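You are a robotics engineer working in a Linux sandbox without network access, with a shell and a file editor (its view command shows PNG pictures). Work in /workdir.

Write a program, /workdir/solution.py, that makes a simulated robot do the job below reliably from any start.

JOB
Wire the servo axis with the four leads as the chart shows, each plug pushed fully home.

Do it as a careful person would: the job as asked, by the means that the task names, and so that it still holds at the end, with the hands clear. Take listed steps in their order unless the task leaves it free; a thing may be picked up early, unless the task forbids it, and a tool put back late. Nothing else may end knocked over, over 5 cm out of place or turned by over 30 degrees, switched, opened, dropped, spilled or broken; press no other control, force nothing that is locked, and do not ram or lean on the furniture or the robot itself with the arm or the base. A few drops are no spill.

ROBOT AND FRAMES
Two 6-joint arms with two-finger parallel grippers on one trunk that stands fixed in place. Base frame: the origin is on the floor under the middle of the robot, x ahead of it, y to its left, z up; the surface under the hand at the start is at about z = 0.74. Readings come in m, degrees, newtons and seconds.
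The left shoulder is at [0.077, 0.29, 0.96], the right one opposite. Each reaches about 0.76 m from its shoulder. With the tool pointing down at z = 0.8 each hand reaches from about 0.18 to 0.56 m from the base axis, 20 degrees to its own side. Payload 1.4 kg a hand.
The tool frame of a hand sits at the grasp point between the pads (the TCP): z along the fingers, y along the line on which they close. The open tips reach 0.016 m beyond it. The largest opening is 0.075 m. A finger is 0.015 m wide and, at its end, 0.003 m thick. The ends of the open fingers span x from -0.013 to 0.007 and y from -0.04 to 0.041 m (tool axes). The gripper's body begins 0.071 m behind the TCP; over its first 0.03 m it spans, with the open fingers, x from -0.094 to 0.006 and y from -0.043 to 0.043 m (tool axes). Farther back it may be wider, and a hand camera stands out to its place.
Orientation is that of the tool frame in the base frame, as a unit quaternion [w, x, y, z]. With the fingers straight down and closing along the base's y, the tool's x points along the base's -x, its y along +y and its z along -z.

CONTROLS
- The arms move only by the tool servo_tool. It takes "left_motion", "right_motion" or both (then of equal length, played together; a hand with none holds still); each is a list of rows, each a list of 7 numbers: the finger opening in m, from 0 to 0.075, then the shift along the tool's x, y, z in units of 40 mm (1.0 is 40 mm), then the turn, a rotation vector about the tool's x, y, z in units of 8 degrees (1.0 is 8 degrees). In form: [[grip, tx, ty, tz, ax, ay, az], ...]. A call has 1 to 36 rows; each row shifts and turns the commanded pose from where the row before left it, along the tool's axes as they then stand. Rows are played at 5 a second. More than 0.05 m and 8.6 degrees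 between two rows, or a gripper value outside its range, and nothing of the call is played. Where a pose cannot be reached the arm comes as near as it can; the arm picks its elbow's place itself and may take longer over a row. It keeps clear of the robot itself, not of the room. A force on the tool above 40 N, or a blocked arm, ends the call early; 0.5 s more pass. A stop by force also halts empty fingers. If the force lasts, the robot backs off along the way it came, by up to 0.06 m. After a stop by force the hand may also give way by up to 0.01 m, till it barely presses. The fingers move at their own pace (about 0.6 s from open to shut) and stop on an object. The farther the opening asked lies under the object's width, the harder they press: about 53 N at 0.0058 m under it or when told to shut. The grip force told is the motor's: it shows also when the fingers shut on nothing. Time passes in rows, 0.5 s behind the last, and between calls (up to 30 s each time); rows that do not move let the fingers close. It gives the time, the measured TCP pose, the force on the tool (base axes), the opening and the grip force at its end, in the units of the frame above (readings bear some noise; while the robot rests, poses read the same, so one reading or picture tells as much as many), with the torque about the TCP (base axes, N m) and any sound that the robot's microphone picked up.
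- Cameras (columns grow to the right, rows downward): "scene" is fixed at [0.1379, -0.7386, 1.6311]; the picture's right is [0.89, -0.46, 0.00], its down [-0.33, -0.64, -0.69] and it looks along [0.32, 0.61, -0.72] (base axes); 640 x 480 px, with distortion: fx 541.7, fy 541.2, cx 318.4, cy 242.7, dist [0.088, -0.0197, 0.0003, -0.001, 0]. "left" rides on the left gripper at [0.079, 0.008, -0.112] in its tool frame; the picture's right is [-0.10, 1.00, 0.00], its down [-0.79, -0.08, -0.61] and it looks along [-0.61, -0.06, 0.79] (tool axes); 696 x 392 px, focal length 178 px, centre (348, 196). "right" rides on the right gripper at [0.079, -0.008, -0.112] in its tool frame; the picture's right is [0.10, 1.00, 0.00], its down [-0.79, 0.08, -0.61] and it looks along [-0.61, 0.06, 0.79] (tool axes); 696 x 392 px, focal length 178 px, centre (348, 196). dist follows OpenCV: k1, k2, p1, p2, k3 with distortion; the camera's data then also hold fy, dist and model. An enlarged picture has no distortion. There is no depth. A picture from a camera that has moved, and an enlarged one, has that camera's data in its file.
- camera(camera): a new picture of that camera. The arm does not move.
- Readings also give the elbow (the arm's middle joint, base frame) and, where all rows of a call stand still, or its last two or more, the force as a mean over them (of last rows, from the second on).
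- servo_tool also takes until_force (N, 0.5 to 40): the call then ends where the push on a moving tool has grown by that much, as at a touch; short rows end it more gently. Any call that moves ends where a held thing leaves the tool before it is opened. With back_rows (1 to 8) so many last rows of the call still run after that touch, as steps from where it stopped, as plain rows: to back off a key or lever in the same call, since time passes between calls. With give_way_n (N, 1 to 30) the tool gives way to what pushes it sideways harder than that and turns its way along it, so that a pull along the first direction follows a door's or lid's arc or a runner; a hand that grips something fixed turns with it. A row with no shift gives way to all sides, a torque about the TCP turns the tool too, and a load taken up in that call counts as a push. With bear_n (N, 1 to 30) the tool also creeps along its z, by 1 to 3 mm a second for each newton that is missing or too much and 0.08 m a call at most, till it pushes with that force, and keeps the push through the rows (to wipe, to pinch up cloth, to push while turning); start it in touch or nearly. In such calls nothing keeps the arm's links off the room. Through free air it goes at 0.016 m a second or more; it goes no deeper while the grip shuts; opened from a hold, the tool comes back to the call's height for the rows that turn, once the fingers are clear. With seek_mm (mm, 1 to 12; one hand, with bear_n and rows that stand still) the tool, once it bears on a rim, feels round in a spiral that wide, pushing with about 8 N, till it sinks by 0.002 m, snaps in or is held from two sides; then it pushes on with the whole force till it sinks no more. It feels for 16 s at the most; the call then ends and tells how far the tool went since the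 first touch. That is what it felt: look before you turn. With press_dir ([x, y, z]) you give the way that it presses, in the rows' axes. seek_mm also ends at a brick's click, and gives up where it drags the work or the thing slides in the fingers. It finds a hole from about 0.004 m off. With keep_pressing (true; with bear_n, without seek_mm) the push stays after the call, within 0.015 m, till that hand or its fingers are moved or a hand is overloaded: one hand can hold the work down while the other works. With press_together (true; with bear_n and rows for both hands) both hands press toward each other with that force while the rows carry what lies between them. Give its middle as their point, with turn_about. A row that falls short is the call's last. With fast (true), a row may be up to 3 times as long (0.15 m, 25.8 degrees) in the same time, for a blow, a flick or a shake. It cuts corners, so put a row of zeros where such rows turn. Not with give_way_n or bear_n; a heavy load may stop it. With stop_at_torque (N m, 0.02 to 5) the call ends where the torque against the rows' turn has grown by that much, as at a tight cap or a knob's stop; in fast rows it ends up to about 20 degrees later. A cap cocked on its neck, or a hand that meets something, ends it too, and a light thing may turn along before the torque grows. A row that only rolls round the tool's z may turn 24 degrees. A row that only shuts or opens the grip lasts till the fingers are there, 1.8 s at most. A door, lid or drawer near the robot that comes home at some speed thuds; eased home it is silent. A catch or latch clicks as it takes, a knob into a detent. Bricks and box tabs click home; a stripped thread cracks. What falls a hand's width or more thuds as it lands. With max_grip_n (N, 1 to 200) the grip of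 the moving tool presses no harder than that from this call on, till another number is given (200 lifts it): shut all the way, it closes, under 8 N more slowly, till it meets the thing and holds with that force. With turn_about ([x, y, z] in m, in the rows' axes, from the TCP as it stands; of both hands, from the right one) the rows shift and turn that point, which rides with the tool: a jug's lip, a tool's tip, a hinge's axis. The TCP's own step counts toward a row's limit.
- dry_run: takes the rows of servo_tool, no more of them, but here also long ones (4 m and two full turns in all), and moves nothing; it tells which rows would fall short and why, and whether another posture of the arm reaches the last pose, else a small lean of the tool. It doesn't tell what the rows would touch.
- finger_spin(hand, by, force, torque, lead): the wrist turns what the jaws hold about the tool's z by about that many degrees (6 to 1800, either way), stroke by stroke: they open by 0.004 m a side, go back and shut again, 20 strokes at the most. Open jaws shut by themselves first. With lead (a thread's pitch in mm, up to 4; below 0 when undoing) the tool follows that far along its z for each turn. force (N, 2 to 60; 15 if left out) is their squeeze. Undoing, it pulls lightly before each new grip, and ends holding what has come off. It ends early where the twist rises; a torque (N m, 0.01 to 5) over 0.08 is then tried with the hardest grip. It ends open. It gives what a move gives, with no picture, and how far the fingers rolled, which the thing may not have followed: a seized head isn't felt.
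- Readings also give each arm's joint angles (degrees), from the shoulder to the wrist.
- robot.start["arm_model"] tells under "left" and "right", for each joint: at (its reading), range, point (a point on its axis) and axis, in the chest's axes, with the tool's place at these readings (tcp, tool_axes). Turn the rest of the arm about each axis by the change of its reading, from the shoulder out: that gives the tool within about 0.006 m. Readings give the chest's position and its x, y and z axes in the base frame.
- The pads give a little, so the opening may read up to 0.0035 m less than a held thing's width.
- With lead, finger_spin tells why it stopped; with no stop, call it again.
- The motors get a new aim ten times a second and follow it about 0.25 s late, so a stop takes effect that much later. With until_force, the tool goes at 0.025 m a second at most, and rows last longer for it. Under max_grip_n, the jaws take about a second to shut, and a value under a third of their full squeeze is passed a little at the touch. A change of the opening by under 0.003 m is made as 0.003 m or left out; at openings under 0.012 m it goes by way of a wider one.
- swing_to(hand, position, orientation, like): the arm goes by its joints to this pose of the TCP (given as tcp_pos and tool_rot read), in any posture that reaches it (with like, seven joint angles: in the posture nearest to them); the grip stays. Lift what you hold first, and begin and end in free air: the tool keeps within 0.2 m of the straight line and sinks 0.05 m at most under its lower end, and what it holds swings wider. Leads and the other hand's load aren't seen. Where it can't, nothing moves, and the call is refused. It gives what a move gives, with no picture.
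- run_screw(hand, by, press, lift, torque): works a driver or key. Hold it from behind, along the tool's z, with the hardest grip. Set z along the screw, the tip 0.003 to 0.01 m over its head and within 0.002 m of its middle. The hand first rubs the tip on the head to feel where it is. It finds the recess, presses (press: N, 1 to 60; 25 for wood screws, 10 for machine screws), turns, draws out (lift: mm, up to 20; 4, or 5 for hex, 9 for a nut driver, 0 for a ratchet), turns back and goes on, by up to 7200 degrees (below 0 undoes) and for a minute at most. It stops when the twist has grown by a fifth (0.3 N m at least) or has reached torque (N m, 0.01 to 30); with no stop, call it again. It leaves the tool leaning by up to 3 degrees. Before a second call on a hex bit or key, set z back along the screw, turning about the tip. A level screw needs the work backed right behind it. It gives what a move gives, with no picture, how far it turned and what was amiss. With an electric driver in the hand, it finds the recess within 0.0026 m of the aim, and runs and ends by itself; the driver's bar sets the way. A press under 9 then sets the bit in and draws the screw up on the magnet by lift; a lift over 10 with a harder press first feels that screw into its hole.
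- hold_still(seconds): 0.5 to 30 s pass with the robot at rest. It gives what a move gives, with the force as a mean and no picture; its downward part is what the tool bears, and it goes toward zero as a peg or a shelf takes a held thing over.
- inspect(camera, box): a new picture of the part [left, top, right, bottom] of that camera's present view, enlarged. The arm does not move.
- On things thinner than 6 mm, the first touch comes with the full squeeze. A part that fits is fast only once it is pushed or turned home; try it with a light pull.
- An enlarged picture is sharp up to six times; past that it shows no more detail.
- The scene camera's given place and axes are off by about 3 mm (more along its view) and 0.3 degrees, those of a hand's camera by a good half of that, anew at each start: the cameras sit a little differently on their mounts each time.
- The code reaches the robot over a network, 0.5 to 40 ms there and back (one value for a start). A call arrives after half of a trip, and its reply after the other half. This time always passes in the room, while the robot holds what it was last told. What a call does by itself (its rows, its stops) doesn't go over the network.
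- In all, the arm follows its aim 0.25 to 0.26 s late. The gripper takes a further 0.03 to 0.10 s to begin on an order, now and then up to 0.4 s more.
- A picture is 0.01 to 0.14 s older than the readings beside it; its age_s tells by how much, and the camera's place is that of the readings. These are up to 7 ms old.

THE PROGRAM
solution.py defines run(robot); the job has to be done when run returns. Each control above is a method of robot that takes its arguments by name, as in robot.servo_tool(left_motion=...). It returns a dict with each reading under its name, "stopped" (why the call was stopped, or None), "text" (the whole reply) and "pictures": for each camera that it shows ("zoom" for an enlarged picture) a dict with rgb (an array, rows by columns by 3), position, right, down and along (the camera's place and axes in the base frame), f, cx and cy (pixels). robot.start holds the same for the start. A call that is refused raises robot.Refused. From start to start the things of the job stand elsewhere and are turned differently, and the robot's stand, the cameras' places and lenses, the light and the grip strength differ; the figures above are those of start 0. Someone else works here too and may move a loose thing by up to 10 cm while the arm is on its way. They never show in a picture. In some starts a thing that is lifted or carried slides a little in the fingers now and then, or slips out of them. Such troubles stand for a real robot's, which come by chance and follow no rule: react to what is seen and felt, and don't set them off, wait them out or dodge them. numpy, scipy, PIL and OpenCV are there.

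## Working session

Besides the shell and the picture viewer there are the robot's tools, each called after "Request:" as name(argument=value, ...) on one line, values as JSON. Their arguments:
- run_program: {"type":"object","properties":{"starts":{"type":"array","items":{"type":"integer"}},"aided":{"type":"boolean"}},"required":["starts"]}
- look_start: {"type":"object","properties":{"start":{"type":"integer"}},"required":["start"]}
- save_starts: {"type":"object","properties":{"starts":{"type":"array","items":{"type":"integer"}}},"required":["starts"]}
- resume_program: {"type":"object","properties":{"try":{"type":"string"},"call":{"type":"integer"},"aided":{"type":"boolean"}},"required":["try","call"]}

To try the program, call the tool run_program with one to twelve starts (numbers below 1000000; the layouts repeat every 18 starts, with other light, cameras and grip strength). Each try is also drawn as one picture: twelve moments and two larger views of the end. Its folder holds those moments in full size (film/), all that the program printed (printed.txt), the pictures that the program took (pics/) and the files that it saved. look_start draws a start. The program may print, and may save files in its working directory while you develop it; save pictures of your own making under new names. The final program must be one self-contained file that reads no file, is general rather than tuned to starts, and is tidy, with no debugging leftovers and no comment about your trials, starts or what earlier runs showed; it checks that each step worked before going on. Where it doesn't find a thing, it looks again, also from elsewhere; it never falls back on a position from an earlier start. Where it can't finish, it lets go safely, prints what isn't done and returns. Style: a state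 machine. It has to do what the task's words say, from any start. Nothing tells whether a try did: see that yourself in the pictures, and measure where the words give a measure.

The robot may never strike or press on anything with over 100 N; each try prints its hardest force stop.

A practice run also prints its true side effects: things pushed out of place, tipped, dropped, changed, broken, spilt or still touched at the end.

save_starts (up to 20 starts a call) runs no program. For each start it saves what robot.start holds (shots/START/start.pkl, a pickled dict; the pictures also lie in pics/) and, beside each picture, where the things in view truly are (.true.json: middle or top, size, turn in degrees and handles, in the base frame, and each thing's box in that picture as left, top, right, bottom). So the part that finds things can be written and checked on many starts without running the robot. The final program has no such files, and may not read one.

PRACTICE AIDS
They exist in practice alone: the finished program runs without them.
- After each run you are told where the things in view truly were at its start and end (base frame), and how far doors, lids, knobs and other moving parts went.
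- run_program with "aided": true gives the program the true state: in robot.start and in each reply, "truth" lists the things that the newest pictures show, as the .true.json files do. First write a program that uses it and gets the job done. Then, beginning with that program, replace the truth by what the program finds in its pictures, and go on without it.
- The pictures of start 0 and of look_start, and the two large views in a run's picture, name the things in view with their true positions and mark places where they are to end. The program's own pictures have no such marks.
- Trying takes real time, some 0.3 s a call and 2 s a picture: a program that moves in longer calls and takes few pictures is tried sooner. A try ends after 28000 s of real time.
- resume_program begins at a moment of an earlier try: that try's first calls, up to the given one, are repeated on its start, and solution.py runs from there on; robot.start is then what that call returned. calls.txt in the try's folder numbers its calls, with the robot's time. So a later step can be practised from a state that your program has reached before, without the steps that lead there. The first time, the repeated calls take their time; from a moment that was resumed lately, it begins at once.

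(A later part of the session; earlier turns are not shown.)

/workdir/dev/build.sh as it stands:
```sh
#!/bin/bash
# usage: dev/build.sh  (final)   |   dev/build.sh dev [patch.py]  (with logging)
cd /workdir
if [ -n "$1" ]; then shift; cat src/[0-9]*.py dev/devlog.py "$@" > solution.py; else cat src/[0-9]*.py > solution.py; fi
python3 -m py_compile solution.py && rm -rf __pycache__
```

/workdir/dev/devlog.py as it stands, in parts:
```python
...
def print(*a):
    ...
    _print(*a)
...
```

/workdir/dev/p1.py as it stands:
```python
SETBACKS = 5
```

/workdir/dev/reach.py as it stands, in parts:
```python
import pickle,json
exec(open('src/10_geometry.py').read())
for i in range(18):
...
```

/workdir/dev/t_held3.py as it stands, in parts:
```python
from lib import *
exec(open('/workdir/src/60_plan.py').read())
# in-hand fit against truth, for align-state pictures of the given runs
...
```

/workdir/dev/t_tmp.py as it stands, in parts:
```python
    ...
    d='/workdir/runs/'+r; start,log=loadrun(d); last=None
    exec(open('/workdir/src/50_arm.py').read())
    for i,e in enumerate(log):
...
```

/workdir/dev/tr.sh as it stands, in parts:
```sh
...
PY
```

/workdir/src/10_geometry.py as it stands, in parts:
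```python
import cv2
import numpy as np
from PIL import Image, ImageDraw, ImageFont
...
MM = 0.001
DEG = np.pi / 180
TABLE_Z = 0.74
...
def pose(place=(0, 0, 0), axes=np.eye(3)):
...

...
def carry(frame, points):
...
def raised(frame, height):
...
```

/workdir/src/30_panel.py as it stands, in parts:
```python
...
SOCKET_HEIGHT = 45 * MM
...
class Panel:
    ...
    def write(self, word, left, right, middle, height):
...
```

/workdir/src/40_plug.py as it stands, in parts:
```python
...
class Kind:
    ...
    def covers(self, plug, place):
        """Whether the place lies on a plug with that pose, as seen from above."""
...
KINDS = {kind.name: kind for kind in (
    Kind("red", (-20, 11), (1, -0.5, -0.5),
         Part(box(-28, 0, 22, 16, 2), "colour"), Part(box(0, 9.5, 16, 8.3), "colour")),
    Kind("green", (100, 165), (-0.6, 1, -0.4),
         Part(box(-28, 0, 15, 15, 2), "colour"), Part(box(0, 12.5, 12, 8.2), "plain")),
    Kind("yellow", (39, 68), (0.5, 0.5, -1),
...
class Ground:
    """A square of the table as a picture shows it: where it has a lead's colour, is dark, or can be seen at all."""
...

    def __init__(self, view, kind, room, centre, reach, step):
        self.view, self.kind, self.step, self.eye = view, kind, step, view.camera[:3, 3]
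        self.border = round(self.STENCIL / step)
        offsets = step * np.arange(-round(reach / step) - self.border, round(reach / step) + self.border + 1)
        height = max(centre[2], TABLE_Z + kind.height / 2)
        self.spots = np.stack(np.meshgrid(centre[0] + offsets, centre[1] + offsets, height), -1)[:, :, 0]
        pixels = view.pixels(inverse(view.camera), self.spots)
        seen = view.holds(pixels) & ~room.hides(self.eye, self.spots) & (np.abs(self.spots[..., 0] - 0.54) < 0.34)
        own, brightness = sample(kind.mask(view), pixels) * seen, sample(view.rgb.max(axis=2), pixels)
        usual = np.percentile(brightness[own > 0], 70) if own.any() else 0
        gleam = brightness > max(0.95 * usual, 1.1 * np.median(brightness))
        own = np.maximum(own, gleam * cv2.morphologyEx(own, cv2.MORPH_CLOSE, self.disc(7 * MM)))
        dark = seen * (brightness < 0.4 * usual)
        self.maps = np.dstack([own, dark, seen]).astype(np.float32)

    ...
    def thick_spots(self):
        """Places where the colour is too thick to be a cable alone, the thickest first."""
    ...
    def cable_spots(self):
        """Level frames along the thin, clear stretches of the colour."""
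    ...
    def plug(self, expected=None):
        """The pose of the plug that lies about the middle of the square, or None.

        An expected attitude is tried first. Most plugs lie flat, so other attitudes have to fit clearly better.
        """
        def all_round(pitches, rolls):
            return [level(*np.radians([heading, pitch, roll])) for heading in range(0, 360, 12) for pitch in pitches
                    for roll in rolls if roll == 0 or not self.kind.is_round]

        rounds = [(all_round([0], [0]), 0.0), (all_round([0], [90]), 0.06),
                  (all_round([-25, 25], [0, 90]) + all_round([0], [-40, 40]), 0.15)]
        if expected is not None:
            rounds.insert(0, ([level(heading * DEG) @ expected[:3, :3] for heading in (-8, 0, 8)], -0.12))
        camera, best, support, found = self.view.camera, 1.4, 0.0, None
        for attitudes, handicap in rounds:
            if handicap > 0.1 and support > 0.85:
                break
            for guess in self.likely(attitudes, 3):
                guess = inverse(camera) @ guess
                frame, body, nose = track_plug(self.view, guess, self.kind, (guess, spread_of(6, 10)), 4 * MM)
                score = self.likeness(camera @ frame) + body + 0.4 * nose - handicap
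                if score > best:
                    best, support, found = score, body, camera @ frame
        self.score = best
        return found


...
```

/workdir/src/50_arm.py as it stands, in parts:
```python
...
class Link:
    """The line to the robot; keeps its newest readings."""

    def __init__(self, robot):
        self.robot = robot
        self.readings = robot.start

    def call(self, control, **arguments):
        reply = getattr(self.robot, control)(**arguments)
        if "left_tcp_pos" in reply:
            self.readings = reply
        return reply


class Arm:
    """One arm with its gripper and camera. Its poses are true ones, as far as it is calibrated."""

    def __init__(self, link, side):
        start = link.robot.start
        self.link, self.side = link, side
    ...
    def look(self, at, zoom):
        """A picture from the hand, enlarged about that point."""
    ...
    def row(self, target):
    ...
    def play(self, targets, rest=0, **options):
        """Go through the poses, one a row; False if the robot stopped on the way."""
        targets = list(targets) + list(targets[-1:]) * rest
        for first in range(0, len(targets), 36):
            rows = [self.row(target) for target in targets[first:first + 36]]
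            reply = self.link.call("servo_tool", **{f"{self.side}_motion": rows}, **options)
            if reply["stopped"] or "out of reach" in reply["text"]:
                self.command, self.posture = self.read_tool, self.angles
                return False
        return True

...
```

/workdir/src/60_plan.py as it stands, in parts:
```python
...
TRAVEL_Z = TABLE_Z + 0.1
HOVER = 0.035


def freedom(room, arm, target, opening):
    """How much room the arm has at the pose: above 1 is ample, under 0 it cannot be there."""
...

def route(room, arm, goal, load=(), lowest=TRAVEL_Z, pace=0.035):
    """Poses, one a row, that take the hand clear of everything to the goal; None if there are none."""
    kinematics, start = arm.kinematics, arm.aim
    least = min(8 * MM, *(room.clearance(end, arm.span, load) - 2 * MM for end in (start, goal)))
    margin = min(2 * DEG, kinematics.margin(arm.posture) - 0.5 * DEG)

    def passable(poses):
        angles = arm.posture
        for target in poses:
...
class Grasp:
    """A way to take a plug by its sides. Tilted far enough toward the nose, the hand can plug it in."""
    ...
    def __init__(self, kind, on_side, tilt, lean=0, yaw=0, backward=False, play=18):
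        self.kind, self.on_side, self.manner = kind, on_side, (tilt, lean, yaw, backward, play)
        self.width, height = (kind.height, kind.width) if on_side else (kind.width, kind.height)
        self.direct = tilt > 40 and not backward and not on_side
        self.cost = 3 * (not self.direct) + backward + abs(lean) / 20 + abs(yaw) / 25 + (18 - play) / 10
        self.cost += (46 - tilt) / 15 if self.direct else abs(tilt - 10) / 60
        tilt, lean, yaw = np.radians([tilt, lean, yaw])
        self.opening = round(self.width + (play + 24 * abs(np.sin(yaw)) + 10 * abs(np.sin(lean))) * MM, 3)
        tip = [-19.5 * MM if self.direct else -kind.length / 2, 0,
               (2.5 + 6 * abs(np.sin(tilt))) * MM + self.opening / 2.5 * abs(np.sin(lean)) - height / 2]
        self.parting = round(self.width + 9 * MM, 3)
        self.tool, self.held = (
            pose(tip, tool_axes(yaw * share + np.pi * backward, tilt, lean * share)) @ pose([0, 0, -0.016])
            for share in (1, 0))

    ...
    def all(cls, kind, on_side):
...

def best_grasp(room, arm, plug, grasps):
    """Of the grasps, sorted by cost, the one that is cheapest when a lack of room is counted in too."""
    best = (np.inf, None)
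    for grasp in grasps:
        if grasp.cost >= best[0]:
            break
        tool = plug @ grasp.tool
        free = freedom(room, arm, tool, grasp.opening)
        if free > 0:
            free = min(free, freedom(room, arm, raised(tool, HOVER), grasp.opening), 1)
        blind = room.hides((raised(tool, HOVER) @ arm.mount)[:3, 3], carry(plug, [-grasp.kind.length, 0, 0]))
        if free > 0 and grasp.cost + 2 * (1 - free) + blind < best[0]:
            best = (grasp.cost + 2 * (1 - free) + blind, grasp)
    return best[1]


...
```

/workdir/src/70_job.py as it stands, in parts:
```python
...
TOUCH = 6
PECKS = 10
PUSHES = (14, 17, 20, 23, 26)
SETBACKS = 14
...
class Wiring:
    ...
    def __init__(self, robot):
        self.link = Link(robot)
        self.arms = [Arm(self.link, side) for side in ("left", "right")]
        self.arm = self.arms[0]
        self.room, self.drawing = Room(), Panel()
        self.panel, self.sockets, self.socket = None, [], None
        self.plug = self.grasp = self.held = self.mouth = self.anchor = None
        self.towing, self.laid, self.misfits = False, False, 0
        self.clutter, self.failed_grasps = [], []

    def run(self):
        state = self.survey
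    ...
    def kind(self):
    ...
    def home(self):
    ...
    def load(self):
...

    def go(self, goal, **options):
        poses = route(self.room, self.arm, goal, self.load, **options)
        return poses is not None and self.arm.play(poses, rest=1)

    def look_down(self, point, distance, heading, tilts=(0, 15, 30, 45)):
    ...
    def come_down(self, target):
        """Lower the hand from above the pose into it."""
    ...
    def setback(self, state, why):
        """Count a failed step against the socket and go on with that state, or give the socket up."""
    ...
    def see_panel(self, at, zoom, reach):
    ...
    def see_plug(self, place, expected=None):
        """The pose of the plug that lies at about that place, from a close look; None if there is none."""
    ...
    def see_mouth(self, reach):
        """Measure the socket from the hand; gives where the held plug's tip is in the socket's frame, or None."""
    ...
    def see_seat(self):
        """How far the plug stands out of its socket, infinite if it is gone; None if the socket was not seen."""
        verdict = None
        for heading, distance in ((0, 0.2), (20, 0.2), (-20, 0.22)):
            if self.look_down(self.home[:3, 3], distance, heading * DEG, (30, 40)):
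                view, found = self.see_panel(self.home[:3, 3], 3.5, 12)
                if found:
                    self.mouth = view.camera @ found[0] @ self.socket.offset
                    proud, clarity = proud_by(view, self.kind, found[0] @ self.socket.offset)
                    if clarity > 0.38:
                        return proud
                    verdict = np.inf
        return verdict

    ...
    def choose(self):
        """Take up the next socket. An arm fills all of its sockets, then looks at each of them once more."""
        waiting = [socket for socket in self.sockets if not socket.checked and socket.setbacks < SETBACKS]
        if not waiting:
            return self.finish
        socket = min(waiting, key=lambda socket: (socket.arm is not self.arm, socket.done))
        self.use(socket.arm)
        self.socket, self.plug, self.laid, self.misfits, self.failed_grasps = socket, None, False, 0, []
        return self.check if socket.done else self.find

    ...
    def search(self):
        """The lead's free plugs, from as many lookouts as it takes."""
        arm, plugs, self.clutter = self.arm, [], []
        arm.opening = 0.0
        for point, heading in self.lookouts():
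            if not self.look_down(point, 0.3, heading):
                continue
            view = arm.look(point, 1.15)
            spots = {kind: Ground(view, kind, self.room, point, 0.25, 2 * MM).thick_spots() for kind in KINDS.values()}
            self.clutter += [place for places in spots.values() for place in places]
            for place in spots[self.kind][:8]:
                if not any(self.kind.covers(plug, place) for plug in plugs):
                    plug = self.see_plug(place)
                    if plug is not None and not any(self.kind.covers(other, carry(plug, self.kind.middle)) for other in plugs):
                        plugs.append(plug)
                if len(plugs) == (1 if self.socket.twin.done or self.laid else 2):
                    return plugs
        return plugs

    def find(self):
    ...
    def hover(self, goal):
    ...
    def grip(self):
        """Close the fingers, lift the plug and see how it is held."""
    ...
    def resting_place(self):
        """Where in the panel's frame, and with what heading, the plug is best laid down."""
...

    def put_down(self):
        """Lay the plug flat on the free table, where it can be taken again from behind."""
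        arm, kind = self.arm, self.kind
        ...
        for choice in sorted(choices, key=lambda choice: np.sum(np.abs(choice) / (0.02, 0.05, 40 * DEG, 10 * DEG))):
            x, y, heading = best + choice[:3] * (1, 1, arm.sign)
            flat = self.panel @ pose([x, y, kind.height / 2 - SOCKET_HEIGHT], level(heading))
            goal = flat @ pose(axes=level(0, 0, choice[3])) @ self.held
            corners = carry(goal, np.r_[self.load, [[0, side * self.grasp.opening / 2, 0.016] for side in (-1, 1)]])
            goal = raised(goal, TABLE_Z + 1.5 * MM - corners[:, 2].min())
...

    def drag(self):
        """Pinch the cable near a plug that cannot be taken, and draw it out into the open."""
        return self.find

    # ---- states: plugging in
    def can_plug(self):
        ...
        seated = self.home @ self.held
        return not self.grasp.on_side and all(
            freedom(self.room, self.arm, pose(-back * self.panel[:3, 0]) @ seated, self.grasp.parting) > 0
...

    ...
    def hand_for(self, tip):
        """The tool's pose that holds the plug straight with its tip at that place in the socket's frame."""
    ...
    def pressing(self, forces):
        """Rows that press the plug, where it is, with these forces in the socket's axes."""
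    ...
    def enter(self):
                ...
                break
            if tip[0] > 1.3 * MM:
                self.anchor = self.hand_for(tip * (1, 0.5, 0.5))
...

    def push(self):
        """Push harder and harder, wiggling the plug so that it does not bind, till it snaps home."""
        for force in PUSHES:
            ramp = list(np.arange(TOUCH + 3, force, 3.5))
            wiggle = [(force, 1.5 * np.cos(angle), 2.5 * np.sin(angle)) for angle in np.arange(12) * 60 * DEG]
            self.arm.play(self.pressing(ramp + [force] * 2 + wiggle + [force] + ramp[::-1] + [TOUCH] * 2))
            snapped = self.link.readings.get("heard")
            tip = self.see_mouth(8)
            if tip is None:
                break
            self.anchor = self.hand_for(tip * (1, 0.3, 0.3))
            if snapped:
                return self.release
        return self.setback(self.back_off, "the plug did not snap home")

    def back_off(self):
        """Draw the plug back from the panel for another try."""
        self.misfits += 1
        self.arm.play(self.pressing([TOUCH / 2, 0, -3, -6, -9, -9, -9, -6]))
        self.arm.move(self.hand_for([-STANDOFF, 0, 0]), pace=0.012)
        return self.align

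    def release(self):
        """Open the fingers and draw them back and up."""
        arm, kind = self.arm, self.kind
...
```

```bash
cd /workdir; dev/tr.sh 025_start0 423 440 | head -30; echo ...; dev/tr.sh 025_start0 503 530
```

```text
CHECK controller NET call 423
 SETBACK the socket cannot be made out
CHECK controller NET call 423
 SETBACK the socket cannot be made out
CHECK controller NET call 423
 SETBACK the socket cannot be made out
CHECK controller NET call 423
 SETBACK the socket cannot be made out
CHECK controller NET call 423
 SETBACK the socket cannot be made out
CHOOSE controller NET call 423
FIND drive 24 V call 423
 plug 426 [618.5 274.4 745.9] [91.4 1.2 1.5] true [[611 275 748] 91.0 90]
 plug 427 [527.4 273.1 747.2] [90.8 0.4 0.3] true [[521 274 748] 91.0 90]
 grasp -5 0 0 False 18 False tow true [[521 274 748] 91.0 90 [611 275 748] 91.0 90]
REACH drive 24 V call 427
 plug 429 [527.1 272.4 747.8] [90.7 -0.2 -0.2] true [[521 274 748] 91.0 90]
GRIP drive 24 V call 433
 held 436 True tip [-14 -0.6 -3.8] [-5 0 0] w 0.0211 0.68
PUT_DOWN drive 24 V call 436
 held 437 True tip [-14 -0.6 -3.8] [-5 0 0] w 0.0211 0.68
LET_GO drive 24 V call 439
...
CHECK drive 24 V call 503
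 SETBACK the socket cannot be made out
CHECK drive 24 V call 503
 SETBACK the socket cannot be made out
CHECK drive 24 V call 503
 SETBACK the socket cannot be made out
CHECK drive 24 V call 503
 SETBACK the socket cannot be made out
CHOOSE drive 24 V call 503
FIND supply OUT call 503
 plug 506 [392.3 92.6 750.5] [38.2 -23.7 -6.9] true [[387 96 753] 41.0 65]
 grasp 46 0 0 False 18 False true [[387 96 753] 41.0 65]
REACH supply OUT call 506
 plug 508 [393 94.7 751.3] [36.3 -24.9 -9.9] true [[387 96 753] 41.0 65]
GRIP supply OUT call 510
 held 513 True tip [-25.1 -0.4 6] [25 0 0] w 0.0207 0.59
DRAW_OUT supply OUT call 513
CARRY_OVER supply OUT call 513
ALIGN supply OUT call 514
 held 515 True tip [-25.1 -0.6 5.8] [25 0 0] w 0.0207 0.59
 mouth 516 [-24.9 -5.9 1.1] [-0.9 0.6 -1] F [1.1 -0.3 0.2] true [427 187 788] 0 90
ENTER supply OUT call 516
 mouth 518 [3.9 -2.9 9.5] [-0.7 1.4 -0.7] F [-6.3 -0.2 -1.1] true [456 190 796] 0 91
 mouth 520 [1.3 -0.3 0.2] [-0.5 1.2 -0.7] F [-4.7 -0.4 0.3] true [457 192 785] 1 90
 mouth 522 [0.2 1.4 0] [-0.5 0.9 -0.6] F [-6.8 -0.1 0.5] true [456 194 785] 1 90
 mouth 524 [-0.1 0.1 -2.2] [-0.9 1 -0.6] F [-6.3 -0.2 -0.5] true [456 193 783] 0 90
 mouth 526 [1.3 -0.7 0.2] [-0.6 1.3 -0.4] F [-5.1 0.1 -1.8] true [457 192 785] 0 90
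PUSH supply OUT call 526
 mouth 528 [1.3 -0.6 0.2] [-0.5 0.3 -0.1] F [-6 -0.8 2.7] true [457 192 785] 0 89
 mouth 530 [1.3 -0.6 0.2] [-0.4 0.4 -0.1] F [-8.2 0.2 1.3] true [457 192 785] 0 89
 mouth 532 [1.3 -0.5 0.3] [-0.3 0.4 -0.1] F [-10.5 0.8 2.2] true [457 192 785] 1 89
 ! 533 stopped in row 8 left hand: the arm was blocked; the commanded pose is now the measured one ['stopped in row 8 left hand: the arm was blocked; the commanded pose i
 mouth 534 [-15.9 -0.6 -6.1] [-0.6 -3.6 -0.6] F [-0.1 0.2 1.2] true [445 191 781] 0 86
 ! 535 stopped in row 8 left hand: the arm was blocked; the commanded pose is now the measured one ['stopped in row 8 left hand: the arm was blocked; the commanded pose i
 mouth 536 [-18.2 -2 -4.9] [-2 0.2 0.9] F [-1.6 0.6 -1.1] true [441 190 781] -1 89
 SETBACK the plug did not snap home
```

```bash
cd /workdir; grep -h "      !" runs/02[0-7]*/trace.txt | sed -E 's/^ *! [0-9]+ //; s/row [0-9]+/row N/g; s/[0-9]+\.[0-9]+/X/g' | cut -c1-330 | sort | uniq -c | sort -rn | head -20; python3 - <<'E'
import pickle
L=pickle.load(open('/workdir/runs/025_start10/log.pkl','rb'))
for i,e in enumerate(L['log']):
    if e['out'].get('heard'): print(i+1,e['notes'].get('state'),repr(e['out']['heard']))
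print(L['log'][60]['out']['text'])
print(L['log'][60]['out'].keys())
E
```

```text
    478 None ['stops so far: 1']
    178 None ['stops so far: 2']
    145 None ['stops so far: 3']
     17 None ['heard: snap']
      5 stopped in row N (left hand): the arm was blocked; the commanded pose is now the measured one ['stopped in row N (left hand): the arm was blocked; the commanded pose is now the measured one']
      1 stopped in row N (right hand): the arm was blocked; the commanded pose is now the measured one ['stops so far: 2', 'stopped in row N (right hand): the arm was blocked; the commanded pose is now the measured one']
      1 stopped in row N (right hand): the arm was blocked; the commanded pose is now the measured one ['stops so far: 1', 'stopped in row N (right hand): the arm was blocked; the commanded pose is now the measured one']
      1 stopped in row N (right hand): the arm was blocked; the commanded pose is now the measured one ['stopped in row N (right hand): the arm was blocked; the commanded pose is now the measured one']
      1 stopped in row N (right hand): the arm was blocked; the commanded pose is now the measured one ['heard: snap', 'stops so far: 1', 'stopped in row N (right hand): the arm was blocked; the commanded pose is now the measured one']
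      1 stopped in row N (right hand): the arm was blocked; the commanded pose is now the measured one ['heard: snap', 'stopped in row N (right hand): the arm was blocked; the commanded pose is now the measured one']
      1 stopped in row N (left hand): the held thing left the tool; the commanded pose is now the measured one ['stopped in row N (left hand): the held thing left the tool; the commanded pose is now the measured one']
      1 stopped in row N (left hand): the arm was blocked; the commanded pose is now the measured one ['stops so far: 3', 'stopped in row N (left hand): the arm was blocked; the commanded pose is now the measured one']
      1 None ['heard: pop, snap']
      1 None ["right hand out of reach, approached as far as the arm can: row N (row N: the arm can't take that pose from this posture; short by X m and X degrees)"]
61 push 'snap'
89 push 'snap'
278 push 'pop, snap'
320 push 'snap'
345 push 'snap'
372 push 'snap'
413 push 'snap'
440 push 'snap'
time: 120.5
left_tcp_pos: [0.308, 0.4596, 0.9405]
left_tool_rot: [0.114, -0.371, 0.92, 0.051]
left_wrist_force: [-0.2, 0.2, -0.1]
left_wrist_torque: [0.01, 0.0, 0.01]
left_grip_width: 0.0399
left_finger_force: 0.0
left_joint angles: [-32.5, 2.1, 0.0, 110.7, 53.2, 93.4, 11.1]
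left_elbow: [0.085, 0.3158, 1.2241]
right_tcp_pos: [0.4482, -0.0735, 0.7944]
right_tool_rot: [0.35, 0.014, 0.937, -0.001]
right_wrist_force: [-3.0, 0.9, -1.8]
right_wrist_torque: [0.02, 0.2, 0.13]
right_grip_width: 0.0248
right_finger_force: 53.1
right_joint angles: [36.1, 32.3, 0.0, 114.9, -1.9, 113.3, 30.4]
right_elbow: [0.1901, -0.2051, 1.183]
right joints allow a turn about the tool's z of: [80.0, -150.0]
chest position: [-0.0, 0.0002, 0.9598]
chest axes: [[1.0, 0.0, 0.0], [0.0, 1.0, 0.0], [0.0, 0.0, 1.0]]
heard: snap
dict_keys(['stopped', 'text', 'time', 'left_tcp_pos', 'left_tool_rot', 'left_wrist_force', 'left_wrist_torque', 'left_grip_width', 'left_finger_force', 'left_joint angles', 'left_elbow', 'right_tcp_pos', 'right_tool_rot', 'right_wrist_force', 'right_wrist_torque', 'right_grip_width', 'right_finger_force', 'right_joint angles', 'right_elbow', "right joints allow a turn about the tool's z of", 'chest position', 'chest axes', 'heard', 'truth', 'pictures'])
```

```bash
cd /workdir; python3 - <<'E'
import re
def sub(path, old, new, n=1):
    s=open(path).read(); assert s.count(old)>=1,(path,old); open(path,'w').write(s.replace(old,new) if n==0 else s.replace(old,new,n))
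A='src/50_arm.py'; P='src/60_plan.py'; J='src/70_job.py'; G='src/40_plug.py'
sub(A,'''    """The line to the robot; keeps its newest readings."""

    def __init__(self, robot):
        self.robot = robot
        self.readings = robot.start
''','''    """The line to the robot; keeps its newest readings and the sounds that it picked up."""

    def __init__(self, robot):
        self.robot, self.readings, self.sounds = robot, robot.start, ""
''')
sub(A,'''            self.readings = reply
        return reply
''','''            self.readings = reply
        self.sounds += reply.get("heard") or ""
        return reply

    def heard(self, sound):
        """Whether that sound has come since it was last asked for."""
        before, self.sounds = self.sounds, self.sounds.replace(sound, "")
        return sound in before
''')
sub(A,'''            rows = [self.row(target) for target in targets[first:first + 36]]
            reply = self.link.call("servo_tool", **{f"{self.side}_motion": rows}, **options)
''','''            before = self.command, self.posture
            rows = [self.row(target) for target in targets[first:first + 36]]
            try:
                reply = self.link.call("servo_tool", **{f"{self.side}_motion": rows}, **options)
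            except self.link.robot.Refused:
                self.command, self.posture = before
                return False
''')
sub(G,"        self.score = best\n","")
sub(P,'''        self.direct = tilt > 40 and not backward and not on_side
        self.cost = 3 * (not self.direct) + backward + abs(lean) / 20 + abs(yaw) / 25 + (18 - play) / 10
''','''        self.direct = tilt > 40 and not (yaw or backward or on_side)
        self.cost = 3 * (not self.direct) + backward + abs(lean) / 10 + abs(yaw) / 12 + (18 - play) / 10
''')
sub(P,'''        tip = [-19.5 * MM if self.direct else -kind.length / 2, 0,
               (2.5 + 6 * abs(np.sin(tilt))) * MM + self.opening / 2.5 * abs(np.sin(lean)) - height / 2]
''','''        tip = [-18.5 * MM if self.direct else -kind.length / 2, 0,
               (0.8 + 6 * abs(np.sin(tilt))) * MM + self.opening / 2.5 * abs(np.sin(lean)) - height / 2]
''')
sub(P,'''def best_grasp(''','''def well_held(held):
    """Whether a plug that is held like that lies square between the pads, with the fingers well behind it."""
    return held[1, 1] > np.cos(6 * DEG) and np.arctan2(held[0, 2], -held[2, 2]) > 34 * DEG


def best_grasp(''')
sub(P,'''HOVER = 0.035
''','''HOVER = 0.035
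CABLE = SimpleNamespace(width=4.5 * MM, height=4.5 * MM, length=0.0)
''')
sub('src/10_geometry.py','import cv2\n','from types import SimpleNamespace\n\nimport cv2\n')

sub(J,'PUSHES = (14, 17, 20, 23, 26)','PUSHES = (6, 12, 16, 19, 22, 25, 27)')
sub(J,'''        self.clutter, self.failed_grasps = [], []

    def run''','''        self.clutter, self.cables, self.failed_grasps, self.failed_pinches = [], [], [], []

    def run''')
sub(J,'''        verdict = None
        for heading, distance in ((0, 0.2), (20, 0.2), (-20, 0.22)):
            if self.look_down(self.home[:3, 3], distance, heading * DEG, (30, 40)):
                view, found = self.see_panel(self.home[:3, 3], 3.5, 12)
''','''        verdict, above = None, carry(self.home, [-0.012, 0, 0.013])
        for heading, distance in ((0, 0.2), (20, 0.2), (-20, 0.22)):
            if self.look_down(above, distance, heading * DEG, (30, 40, 20)):
                view, found = self.see_panel(above, 3.5, 12)
''')
sub(J,'''        waiting = [socket''','''        if self.link.heard("pop"):
            for socket in self.sockets:
                socket.checked = False
        waiting = [socket''')
sub(J,'''        arm, plugs, self.clutter = self.arm, [], []
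        arm.opening = 0.0
''','''        arm, plugs, duds, self.clutter, self.cables = self.arm, [], [], [], []
        arm.opening = 0.013
''')
sub(J,'''            spots = {kind: Ground(view, kind, self.room, point, 0.25, 2 * MM).thick_spots() for kind in KINDS.values()}
            self.clutter += [place for places in spots.values() for place in places]
            for place in spots[self.kind][:8]:
                if not any(self.kind.covers(plug, place) for plug in plugs):
                    plug = self.see_plug(place)
                    if plug is not None and not any(self.kind.covers(other, carry(plug, self.kind.middle)) for other in plugs):
                        plugs.append(plug)
                if len(plugs) == (1 if self.socket.twin.done or self.laid else 2):
                    return plugs
        return plugs
''','''            grounds = {kind: Ground(view, kind, self.room, point, 0.25, 2 * MM) for kind in KINDS.values()}
            spots = {kind: ground.thick_spots() for kind, ground in grounds.items()}
            self.clutter += [place for places in spots.values() for place in places]
            self.cables += grounds[kind].cable_spots()
            duds.clear()
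            for place in spots[kind][:8]:
                if any(kind.covers(plug, place) for plug in plugs) or any(math.dist(place, dud) < 0.02 for dud in duds):
                    continue
                plug = self.see_plug(place)
                if plug is None:
                    duds.append(place)
                elif not any(kind.covers(other, carry(plug, kind.middle)) for other in plugs):
                    plugs.append(plug)
                if len(plugs) == (1 if self.socket.twin.done or self.laid else 2):
                    return plugs
        return plugs
''')
sub(J,"        arm, plugs, duds, self.clutter, self.cables = self.arm, [], [], [], []\n","        arm, kind, plugs, self.clutter, self.cables = self.arm, self.kind, [], [], []\n")
sub(J,"            duds.clear()\n","            duds = []\n")
sub(J,'''            grounds = {kind: Ground(view, kind, self.room, point, 0.25, 2 * MM) for kind in KINDS.values()}
            spots = {kind: ground.thick_spots() for kind, ground in grounds.items()}
''','''            grounds = {each: Ground(view, each, self.room, point, 0.25, 2 * MM) for each in KINDS.values()}
            spots = {each: ground.thick_spots() for each, ground in grounds.items()}
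''')
sub('src/10_geometry.py','from types','import math\nfrom types')
sub(J,'''            x, y, heading = best + choice[:3] * (1, 1, arm.sign)
''','''            x, y, heading = best + choice[:3] * (1, 1, arm.sign)
            if not self.clear_of_leads(y, heading):
                continue
''')
sub(J,'''    def put_down(self):''','''    def clear_of_leads(self, y, heading):
        """Whether a plug laid there, and the hand behind it, are beside the loops of the leads that are plugged in."""
        low, high = sorted((y, y - 0.08 * np.sin(heading)))
        loops = [sorted((socket.offset[1, 3], socket.twin.offset[1, 3]))
                 for socket in self.sockets if socket.done and socket.twin.done]
        return all(high < right - 0.045 or low > left + 0.045 for right, left in loops)

    def put_down(self):''')
sub(J,'''    def drag(self):
        """Pinch the cable near a plug that cannot be taken, and draw it out into the open."""
        return self.find
''','''    def plan_pinch(self, goal):
        """A place on the cable and a way to take it: near the plug, or else where the cable leads farthest off."""
        def rank(spot):
            if self.plug is None:
                return -math.dist(spot[:3, 3], goal)
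            return abs(math.dist(spot[:3, 3], carry(self.plug, [-self.kind.length, 0, 0])) - 0.04)

        pinches = [grasp for grasp in Grasp.all(CABLE, False) if not grasp.direct and grasp.cost < 5.5]
        for spot in sorted(self.cables, key=rank):
            if math.dist(spot[:3, 3], goal) > 0.03 and all(math.dist(spot[:3, 3], old) > 0.02 for old in self.failed_pinches):
                spot[2, 3] = TABLE_Z + CABLE.height / 2
                if grasp := best_grasp(self.room, self.arm, spot, pinches):
                    return spot, grasp
        return None, None

    def drag(self):
        """Where no plug can be taken, pinch the cable and draw it some way toward the free table."""
        arm, self.towing, self.laid = self.arm, not self.socket.twin.done, False
        goal = carry(self.panel, [*self.resting_place()[:2], -SOCKET_HEIGHT])
        spot, grasp = self.plan_pinch(goal)
        if grasp is None:
            self.failed_pinches, self.failed_grasps = [], []
            return self.setback(self.find, "no cable to take hold of")
        self.grasp, arm.opening, place = grasp, grasp.opening, spot[:3, 3]
        self.failed_pinches.append(place)
        if not self.hover(raised(spot @ grasp.tool, HOVER)):
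            return self.setback(self.drag, "no way to the cable")
        near = Ground(arm.look(place, 3), self.kind, self.room, place, 0.0, MM, CABLE.height).cable_spots()
        shift = min((each[:3, 3] - place for each in near), key=np.linalg.norm, default=np.zeros(3))
        target = pose(shift) @ spot @ grasp.tool
        if not (freedom(self.room, arm, target, arm.opening) > 0 and self.come_down(target) and 1.2 * MM < arm.grip(0.0) < 0.01):
            return self.setback(self.let_go, "the fingers did not close on the cable")
        way = (goal - place) * (1, 1, 0)
        for length in (0.1, 0.07, 0.04):
            end = pose(way * min(1, length / np.linalg.norm(way))) @ raised(arm.aim, 0.012)
            if self.go(end, lowest=end[2, 3], pace=0.01):
                self.failed_pinches, self.failed_grasps = [], []
                break
        return self.let_go
''')
sub(G,'''    def __init__(self, view, kind, room, centre, reach, step):''','''    def __init__(self, view, kind, room, centre, reach, step, thickness=None):''')
sub(G,"height = max(centre[2], TABLE_Z + kind.height / 2)","height = max(centre[2], TABLE_Z + (thickness or kind.height) / 2)")
sub(J,'''        return not self.grasp.on_side and all(''','''        return self.grasp.direct and well_held(self.held) and all(''')
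sub(J,"if tip[0] > 1.3 * MM:","if tip[0] > 0.9 * MM:")
sub(J,'''        """Push harder and harder, wiggling the plug so that it does not bind, till it snaps home."""
        for force in PUSHES:
            ramp = list(np.arange(TOUCH + 3, force, 3.5))
            wiggle = [(force, 1.5 * np.cos(angle), 2.5 * np.sin(angle)) for angle in np.arange(12) * 60 * DEG]
            self.arm.play(self.pressing(ramp + [force] * 2 + wiggle + [force] + ramp[::-1] + [TOUCH] * 2))
            snapped = self.link.readings.get("heard")
            tip = self.see_mouth(8)
            if tip is None:
                break
            self.anchor = self.hand_for(tip * (1, 0.3, 0.3))
            if snapped:
                return self.release
        return self.setback(self.back_off, "the plug did not snap home")
''','''        """Push harder and harder, wiggling the plug so that it does not bind, till it snaps home.

        The hand rides up under the push, so the push slants down, the more the higher the hand is seen to be.
        """
        slant, first = np.array([1, 0, -0.2]), None
        self.link.heard("snap")
        for force in PUSHES:
            ramp = [step * slant for step in np.arange(TOUCH, force, 4.5)]
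            sway, angles = (3.5, np.arange(24) * 15 * DEG) if force < 15 else (2.5, np.arange(12) * 30 * DEG)
            wiggle = [force * slant + sway * np.array([0, np.sin(2 * angle), np.sin(3 * angle)]) for angle in angles]
            played = self.arm.play(self.pressing(ramp + wiggle + [force * slant] + ramp[::-1] + [TOUCH * slant] * 2))
            tip = self.see_mouth(8 if played else 20)
            if tip is None:
                break
            self.anchor = self.hand_for(tip * (1, 0.3, 0.3))
            if self.link.heard("snap") or tip[0] > self.kind.nose + 0.5 * MM:
                return self.release
            if not played or (force > 10 and tip[0] < 2 * MM):
                break
            first = tip if first is None else first
            slant = np.clip(slant - (tip - first) * (0, 0.08, 0.12) / MM, (1, -0.25, -0.6), (1, 0.25, 0))
        return self.setback(self.back_off, "the plug did not snap home")
''')
E
dev/build.sh dev
```

```text
(no output)
```

```bash
cd /workdir; python3 - <<'E'
def sub(path, old, new, n=1):
    s=open(path).read(); assert s.count(old)>=1,(path,old); open(path,'w').write(s.replace(old,new,n))
J='src/70_job.py'
sub(J,'''    def go(self, goal, **options):
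        poses = route(self.room, self.arm, goal, self.load, **options)
        return poses is not None and self.arm.play(poses, rest=1)
''','''    def go(self, goal, lowest=TRAVEL_Z, pace=0.035, **options):
        poses = route(self.room, self.arm, goal, self.load, lowest, pace)
        return poses is not None and self.arm.play(poses, rest=1, **options)
''')
sub('src/60_plan.py','def route(room, arm, goal, load=(), lowest=TRAVEL_Z, pace=0.035):','def route(room, arm, goal, load, lowest, pace):')
sub(J,'''            if self.go(end, lowest=end[2, 3], pace=0.01):
                self.failed_pinches, self.failed_grasps = [], []
                break
''','''            if freedom(self.room, arm, end, arm.opening) > 0:
                if self.go(end, lowest=end[2, 3], pace=0.01, until_force=12):
                    self.failed_pinches, self.failed_grasps = [], []
                break
''')
sub(J,'''            if self.link.heard("snap") or tip[0] > self.kind.nose + 0.5 * MM:
''','''            if self.link.heard("snap") or (force > 20 and tip[0] > self.kind.nose - 0.8 * MM):
''')
E
echo "SETBACKS = 8" > dev/p1.py; dev/build.sh dev dev/p1.py
```

```text
(no output)
```

Request:
run_program(starts=[0,1,2,3,4,5], aided=true)

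```text
start 0: the program ran to its end; ended at 2790 s after 1488 calls; force stops 0; side effects: none; picture: runs/028_start0/film.png
truly, at the start (base frame, m): red power lead middle [0.58, 0.233, 0.754]; green network lead middle [0.396, 0.279, 0.743]; green plug middle [0.375, 0.391, 0.747], turned -13.0 degrees; green plug middle [0.463, 0.371, 0.747], turned -13.0 degrees; yellow encoder lead middle [0.437, -0.272, 0.744]; yellow plug middle [0.4, -0.351, 0.747], turned 171.0 degrees; yellow plug middle [0.468, -0.384, 0.747], turned 171.0 degrees; orange motor lead middle [0.659, -0.407, 0.745]; orange plug middle [0.601, -0.471, 0.75], turned 143.0 degrees; orange plug middle [0.673, -0.525, 0.75], turned 143.0 degrees
truly, at the end (base frame, m): red power lead middle [0.419, 0.1, 0.787]; red plug middle [0.466, 0.192, 0.785], turned -90.0 degrees; red plug middle [0.466, 0.008, 0.785], turned -93.0 degrees; green network lead middle [0.368, 0.017, 0.762]; green plug middle [0.467, 0.072, 0.785], turned -90.0 degrees; green plug middle [0.467, -0.036, 0.785], turned -90.0 degrees; yellow encoder lead middle [0.374, -0.134, 0.756]; yellow plug middle [0.463, -0.122, 0.785], turned -90.0 degrees; yellow plug middle [0.41, -0.237, 0.747], turned -179.0 degrees; orange motor lead middle [0.338, -0.484, 0.745]; orange plug middle [0.39, -0.423, 0.75], turned -38.0 degrees; orange plug middle [0.378, -0.39, 0.75], turned -71.0 degrees
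Not done: the yellow lead was not seen home in motor ENC.
Not done: the orange lead was not seen home in drive MOTOR.
Not done: the orange lead was not seen home in motor MOTOR.
done 5 real 2839s setbacks 24 reach reach reach reach reach reach reach reach push push reach reach push push push push reach align reach reach reach find drag find

start 1: the program ran to its end; ended at 692 s after 360 calls; force stops 0; side effects: none; picture: runs/028_start1/film.png
truly, at the start (base frame, m): red power lead middle [0.436, 0.287, 0.744]; red plug middle [0.44, 0.399, 0.748], turned -26.0 degrees; red plug middle [0.521, 0.36, 0.748], turned -26.0 degrees; green network lead middle [0.551, 0.173, 0.79]; green plug middle [0.475, 0.225, 0.747], turned 17.0 degrees; yellow encoder lead middle [0.31, -0.359, 0.743]; yellow plug middle [0.292, -0.469, 0.747], turned -166.0 degrees; yellow plug middle [0.379, -0.447, 0.747], turned -166.0 degrees; orange motor lead middle [0.672, -0.328, 0.745]; orange plug middle [0.601, -0.416, 0.75], turned 164.0 degrees; orange plug middle [0.688, -0.44, 0.75], turned 165.0 degrees
truly, at the end (base frame, m): red power lead middle [0.373, 0.05, 0.77]; red plug middle [0.466, 0.142, 0.785], turned -90.0 degrees; red plug middle [0.466, -0.043, 0.785], turned -90.0 degrees; green network lead middle [0.397, -0.053, 0.815]; green plug middle [0.467, 0.022, 0.785], turned -90.0 degrees; green plug middle [0.467, -0.086, 0.785], turned -90.0 degrees; yellow encoder lead middle [0.364, -0.224, 0.77]; yellow plug middle [0.463, -0.275, 0.785], turned -90.0 degrees; yellow plug middle [0.463, -0.172, 0.785], turned -90.0 degrees; orange motor lead middle [0.362, -0.266, 0.773]; orange plug middle [0.464, -0.319, 0.785],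 turned -90.0 degrees; orange plug middle [0.464, -0.215, 0.785], turned -90.0 degrees
done 8 real 788s setbacks 0

start 2: the program ran to its end; ended at 810 s after 416 calls; force stops 0; side effects: none; picture: runs/028_start2/film.png
truly, at the start (base frame, m): red power lead middle [0.635, 0.393, 0.744]; red plug middle [0.628, 0.502, 0.748], turned -16.0 degrees; red plug middle [0.714, 0.477, 0.748], turned -16.0 degrees; green network lead middle [0.449, 0.294, 0.743]; green plug middle [0.391, 0.366, 0.747], turned 33.0 degrees; green plug middle [0.467, 0.414, 0.747], turned 33.0 degrees; yellow encoder lead middle [0.375, -0.151, 0.743]; yellow plug middle [0.356, -0.261, 0.747], turned -166.0 degrees; yellow plug middle [0.443, -0.239, 0.747], turned -166.0 degrees; orange motor lead middle [0.526, -0.232, 0.749]; orange plug middle [0.517, -0.31, 0.75], turned -148.0 degrees; orange plug middle [0.593, -0.262, 0.75], turned -148.0 degrees
truly, at the end (base frame, m): red power lead middle [0.374, 0.204, 0.77]; red plug middle [0.466, 0.292, 0.785], turned -90.0 degrees; red plug middle [0.466, 0.107, 0.785], turned -90.0 degrees; green network lead middle [0.394, 0.067, 0.751]; green plug middle [0.468, 0.064, 0.785], turned -90.0 degrees; green plug middle [0.449, 0.156, 0.747], turned 14.0 degrees; yellow encoder lead middle [0.365, -0.075, 0.766]; yellow plug middle [0.463, -0.125, 0.785], turned -90.0 degrees; yellow plug middle [0.463, -0.022, 0.785], turned -90.0 degrees; orange motor lead middle [0.403, -0.112, 0.784]; orange plug middle [0.464, -0.169, 0.785], turned -90.0 degrees
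Not done: the green lead was not seen home in controller NET.
done 7 real 830s setbacks 11 reach check reach reach reach find drag find drag find check

start 3: the program ran to its end; ended at 742 s after 383 calls; force stops 0; side effects: none; picture: runs/028_start3/film.png
truly, at the start (base frame, m): red power lead middle [0.665, 0.283, 0.744]; red plug middle [0.59, 0.366, 0.748], turned 18.0 degrees; red plug middle [0.676, 0.394, 0.748], turned 18.0 degrees; green network lead middle [0.332, 0.286, 0.743]; green plug middle [0.327, 0.399, 0.747], turned -21.0 degrees; green plug middle [0.411, 0.367, 0.747], turned -21.0 degrees; yellow encoder lead middle [0.416, -0.442, 0.743]; yellow plug middle [0.442, -0.55, 0.747], turned -143.0 degrees; yellow plug middle [0.513, -0.495, 0.747], turned -143.0 degrees; orange motor lead middle [0.567, -0.319, 0.745]; orange plug middle [0.525, -0.414, 0.75], turned -168.0 degrees; orange plug middle [0.613, -0.395, 0.75], turned -168.0 degrees
truly, at the end (base frame, m): red power lead middle [0.373, 0.1, 0.772]; red plug middle [0.466, 0.192, 0.785], turned -90.0 degrees; red plug middle [0.466, 0.007, 0.785], turned -90.0 degrees; green network lead middle [0.366, 0.018, 0.767]; green plug middle [0.468, 0.072, 0.785], turned -90.0 degrees; green plug middle [0.468, -0.036, 0.785], turned -90.0 degrees; yellow encoder lead middle [0.364, -0.173, 0.766]; yellow plug middle [0.463, -0.225, 0.785], turned -90.0 degrees; yellow plug middle [0.462, -0.122, 0.785], turned -90.0 degrees; orange motor lead middle [0.379, -0.201, 0.778]; orange plug middle [0.463, -0.269, 0.785], turned -90.0 degrees; orange plug middle [0.464, -0.165, 0.785], turned -90.0 degrees
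done 8 real 792s setbacks 0

start 4: the program did not end by itself; ended at 6752 s after 3616 calls; force stops 0; side effects: rig green lead b is still touched; picture: runs/028_start4/film.png
truly, at the start (base frame, m): red power lead middle [0.612, 0.357, 0.744]; red plug middle [0.636, 0.466, 0.748], turned -36.0 degrees; red plug middle [0.709, 0.414, 0.748], turned -36.0 degrees; green network lead middle [0.422, 0.212, 0.743]; green plug middle [0.403, 0.324, 0.747], turned -13.0 degrees; green plug middle [0.491, 0.303, 0.747], turned -16.0 degrees; yellow encoder lead middle [0.408, -0.4, 0.744]; yellow plug middle [0.335, -0.49, 0.747], turned 170.0 degrees; yellow plug middle [0.424, -0.506, 0.747], turned 170.0 degrees; orange motor lead middle [0.544, -0.318, 0.745]; orange plug middle [0.438, -0.373, 0.75], turned 162.0 degrees; orange plug middle [0.525, -0.399, 0.75], turned 163.0 degrees
truly, at the end (base frame, m): red power lead middle [0.612, 0.357, 0.744]; red plug middle [0.636, 0.466, 0.748], turned -36.0 degrees; red plug middle [0.709, 0.414, 0.748], turned -36.0 degrees; green network lead middle [0.359, -0.009, 0.764]; green plug middle [0.467, -0.036, 0.785], turned -92.0 degrees; green plug middle [0.366, 0.107, 0.777], turned -18.0 degrees; yellow encoder lead middle [0.402, -0.167, 0.751]; yellow plug middle [0.272, -0.213, 0.747], turned -62.0 degrees; yellow plug middle [0.463, -0.122, 0.785], turned -90.0 degrees; orange motor lead middle [0.352, -0.163, 0.767]; orange plug middle [0.344, -0.294, 0.75], turned -142.0 degrees; orange plug middle [0.464, -0.165, 0.785], turned -90.0 degrees; wiring chart middle [0.76, -0.012, 0.873], turned -77.0 degrees

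start 5: the program ran to its end; ended at 8539 s after 4626 calls; force stops 1, the hardest at 40 N; side effects: none; picture: runs/028_start5/film.png
truly, at the start (base frame, m): red power lead middle [0.553, 0.36, 0.744]; red plug middle [0.443, 0.406, 0.748], turned 22.0 degrees; red plug middle [0.526, 0.44, 0.748], turned 22.0 degrees; green network lead middle [0.534, 0.463, 0.743]; green plug middle [0.442, 0.53, 0.747], turned 31.0 degrees; green plug middle [0.519, 0.576, 0.747], turned 31.0 degrees; yellow encoder lead middle [0.42, -0.144, 0.743]; yellow plug middle [0.375, -0.246, 0.747], turned -180.0 degrees; yellow plug middle [0.465, -0.246, 0.747], turned 180.0 degrees; orange motor lead middle [0.574, -0.223, 0.745]; orange plug middle [0.536, -0.318, 0.75], turned -176.0 degrees; orange plug middle [0.626, -0.311, 0.75], turned -176.0 degrees
truly, at the end (base frame, m): red power lead middle [0.382, 0.181, 0.765]; red plug middle [0.466, 0.291, 0.785], turned -88.0 degrees; red plug middle [0.466, 0.107, 0.785], turned -91.0 degrees; green network lead middle [0.379, 0.145, 0.768]; green plug middle [0.426, 0.135, 0.747], turned -120.0 degrees; green plug middle [0.467, 0.064, 0.785], turned -90.0 degrees; yellow encoder lead middle [0.375, -0.081, 0.771]; yellow plug middle [0.463, -0.023, 0.785], turned -88.0 degrees; yellow plug middle [0.463, -0.125, 0.785], turned -90.0 degrees; orange motor lead middle [0.331, -0.215, 0.761]; orange plug middle [0.32, -0.357, 0.75], turned -171.0 degrees; orange plug middle [0.463, -0.17, 0.786], turned -87.0 degrees
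Not done: the green lead was not seen home in controller NET.
Not done: the orange lead was not seen home in drive MOTOR.
done 6 real 10263s setbacks 28 reach reach reach push push reach reach reach reach reach reach find drag find drag reach enter check find reach check reach reach reach find reach re
```

```bash
cd /workdir; python3 dev/sm.py 028 | cut -c1-420 | head -90
```

```text
028_start0
  drive ENC@34: FrgDl Frg aE4P4 ok c-0.25
  motor ENC@84: FrgDl FrgDl FrgDl FrgDl FrgDl FrgDl FrgDl FrgDl FrgDl FrgDl FrgDl FrgDl FrgDl FrgDl FrgDl FrgDl FrgDl FrgDl FrgDl FrgDl FrgDl FrgDl FrgDl FrgDl FrgDl FrgDl FrgDl FrgDl FrgDl FrgDl FrgDl FrgDl FrgDl FrgDl FrgDl FrgDl FrgDl FrgDl FrgDl FrgDl FrgDl FrgDl FrgDl FrgDl FrgDl FrgDl FrgDl FrgDl FrgDl FrgDl FrgDl FrgDl FrgDl Fr[fingers did not get down]l FrgDl FrgDl Fr[fingers did not get down]l Fr[fingers did
  drive MOTOR@1061: FtrgDl Frg aE3P[plug did not snap home]2b aE2P[plug did not snap home]2b aDl Fr[fingers did not get down]l Fr[fingers did not get down]l Frg aE2P[plug did not snap home]2b aE2P[plug did not snap home]2b aDl FrgDl Frg aE2P[plug did not snap home]2b aE2P[plug did not snap home]2b aDl
  motor MOTOR@1229: Fr[fingers did not get down]l Frg a[plug has slid in fingers]Dl Fr[fingers did not get down]l Fr[fingers did not get down]l Fr[fingers did not get down]l F[no plug to take hold of] DRAG[fingers did not close on cab]l F[no plug to take hold of]
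  drive IN@1296: Frg aE3P3 ok c-0.5
  controller NET@1328: FrgDl Frg aE2P4 ok c-0.5
  drive 24 V@1374: FtrgDl Frg aE2P3 ok c-0.5
  supply OUT@1417: FrgDl FrgDl Frg aE4P4 ok c-0.25 c-0.25 c0.5 c0.25
028_start1
  drive ENC@34: Frg aE2P4 ok c-0.25
  motor ENC@66: Frg aE3P4 ok c-0.5
  drive MOTOR@100: FtrgDl Frg aE2P4 ok c-0.5
  motor MOTOR@146: Frg aE2P3 ok c-0.75 c-0.0 c-0.5 c-0.5
  drive IN@181: FtrgDl Frg aE2P3 ok c-0.25
  controller NET@226: Frg aE3P3 ok c-0.5
  drive 24 V@255: FtrgDl Frg aE2P4 ok c-0.25
  supply OUT@303: FrgDl Frg aE3P4 ok c-0.25 c-0.0 c-0.25 c-0.25
028_start2
  drive ENC@34: Frg aE2P4 ok c-0.5
  motor ENC@64: Frg aE2P5 ok c0.25
  drive MOTOR@95: FtrgDl FrgD<stopped in row 4 (right hand): the h>l Frg aE2P4 ok c-0.5
  motor MOTOR@154: Fr[fingers did not get down]l Frg aE2P4 ok c-0.5 c-0.0 c3.0[plug is not fully home]
  motor ENC@199: REGRIPP5 ok c-0.0 c-0.0 c-0.5 c-0.5
  drive IN@225: FrgDl Frg aE3P4 ok c-0.5
  controller NET@277: Fr[no way to plug] Fr[no way to plug] Fr[no way to plug] F[no plug to take hold of] DRAG[fingers did not close on cab]l F[no plug to take hold of] DRAG[fingers did not close on cab]l F[no plug to take hold of]
  drive 24 V@310: FtrgDl Frg aE2P5 ok c-0.25
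  supply OUT@361: Frg aE2P3 ok c-0.5 c2.0[plug is not fully home]
  drive IN@392: REGRIPP5 ok c-0.25 c-0.25 c-0.5
028_start3
  drive ENC@34: FtrgDl Frg aE2P4 ok c1.0
  motor ENC@81: Frg aE3P5 ok c-0.5
  drive MOTOR@114: FtrgDl Frg aE2P4 ok c-0.75
  motor MOTOR@161: FrgDl Frg aE2P4 ok c-0.0 c1.5 c-0.25 c-0.5
  drive IN@214: Frg aE2P3 ok c-0.25
  controller NET@242: FrgDl Frg aE2P4 ok c-0.5
  drive 24 V@285: FtrgDl Frg aE2P3 ok c-0.75
  supply OUT@333: FrgDl Frg aE2P4 ok c-0.25 c-0.25 c-0.25 c-0.75
028_start4
  drive ENC@34: Frg aE2P4 ok c0.25
  motor ENC@65: F[no plug to take hold of] DRAGl FrgDl FrgDl FrgDl FrgDl FrgDl FrgDl FrgDl FrgDl FrgDl FrgDl FrgDl FrgDl FrgDl FrgDl FrgDl FrgDl FrgDl FrgDl FrgDl FrgDl FrgDl FrgDl FrgDl FrgDl FrgDl FrgDl FrgDl FrgDl FrgDl FrgDl FrgDl FrgDl FrgDl FrgDl FrgDl FrgDl FrgDl FrgDl FrgDl FrgDl FrgDl FrgDl FrgDl FrgDl FrgDl FrgDl FrgDl FrgDl FrgDl FrgDl FrgDl FrgDl FrgDl FrgDl FrgDl FrgDl FrgDl FrgDl FrgDl FrgDl FrgDl FrgDl
  drive MOTOR@1597: FrgDl Frg aE3P6 ok c-0.5
  motor MOTOR@1648: Fr[fingers did not get down]l Fr[fingers did not get down]l Fr[fingers did not get down]l F[no plug to take hold of] DRAG[fingers did not close on cab]l F[no plug to take hold of] DRAG[fingers did not close on cab]l F[no plug to take hold of] c-0.0
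  drive IN@1694: FrgDl Frg aE2P3 ok c-0.25
  controller NET@1738: FrgDl FrgDl FrgDl FrgDl FrgDl FrgDl FrgDl FrgDl FrgDl FrgDl FrgDl FrgDl FrgDl FrgDl FrgDl FrgDl FrgDl FrgDl FrgDl FrgDl FrgDl FrgDl FrgDl FrgDl FrgDl FrgDl FrgDl FrgDl FrgDl FrgDl FrgDl FrgDl FrgDl FrgDl FrgDl FrgDl FrgDl FrgDl FrgDl FrgDl FrgDl FrgDl FrgDl FrgDl FrgDl FrgDl FrgDl FrgDl FrgDl FrgDl FrgDl FrgDl FrgDl FrgDl FrgDl FrgDl FrgDl FrgDl FrgDl FrgDl FrgDl FrgDl FrgDl FrgDl FrgDl FrgDl F
028_start5
  drive ENC@35: FrgDl Frg aE2P4 ok c-0.25
  motor ENC@84: FrgDl FrgDl FrgDl FrgDl FrgDl FrgDl FrgDl FrgDl FrgDl FrgDl FrgDl FrgDl FrgDl FrgDl FrgDl FrgDl FrgDl FrgDl FrgDl Fr[fingers did not get down]l FrgDl FrgDl FrgDl FrgDl FrgDl FrgDl FrgDl FrgDl FrgDl FrgDl FrgDl FrgDl FrgDl FrgDl FrgDl FrgDl FrgDl FrgDl FrgDl FrgDl FrgDl FrgDl FrgDl FrgDl FrgDl FrgDl FrgDl FrgDl FrgDl FrgDl FrgDl Fr[fingers did not get down]l FrgDl FrgDl FrgDl FrgDl FrgDl FrgDl FrgDl Fr
  drive MOTOR@4200: Ftr[fingers did not get down]l FtrgDl Fr[fingers did not get down]l Fr[fingers did not get down]l Fr[fingers did not get down]l F[no plug to take hold of] DRAG[fingers did not close on cab]l F[no plug to take hold of] DRAG[fingers did not close on cab]l
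  motor MOTOR@4271: Fr[fingers did not get down]l FrgDl Frg aE2P4 ok c-0.75 c0.5 c0.25
  drive IN@4330: FtrgDl Frg aE2P4 ok c-0.5
  controller NET@4378: FrgDl Frg aE2P4 ok c-0.25
  drive 24 V@4424: FrgDl Frg aE3P4 ok c-0.5
  supply OUT@4471: Frg aE[nose did not go in]2b<None ['heard: pop, pop']> aE2P5 ok c-1.0 c1.251.751.0[plug has come out]
  drive IN@4517: F[no plug to take hold of] DRAGl Fr[plug is not where it was] Frg<stopped in row 1 (left hand): the fo> aE2P3 ok c-0.5 c2.52.01.25[plug has come out]
  controller NET@4571: Fr[plug is not where it was] Fr[plug is not where it was] Fr[plug is not where it was] F[no plug to take hold of] DRAGl Fr[plug is not where it was] Fr[plug is not where it was] Fr[plug is not where it was] c-0.0 c-0.0 c0.5 c0.25 c-0.5
```

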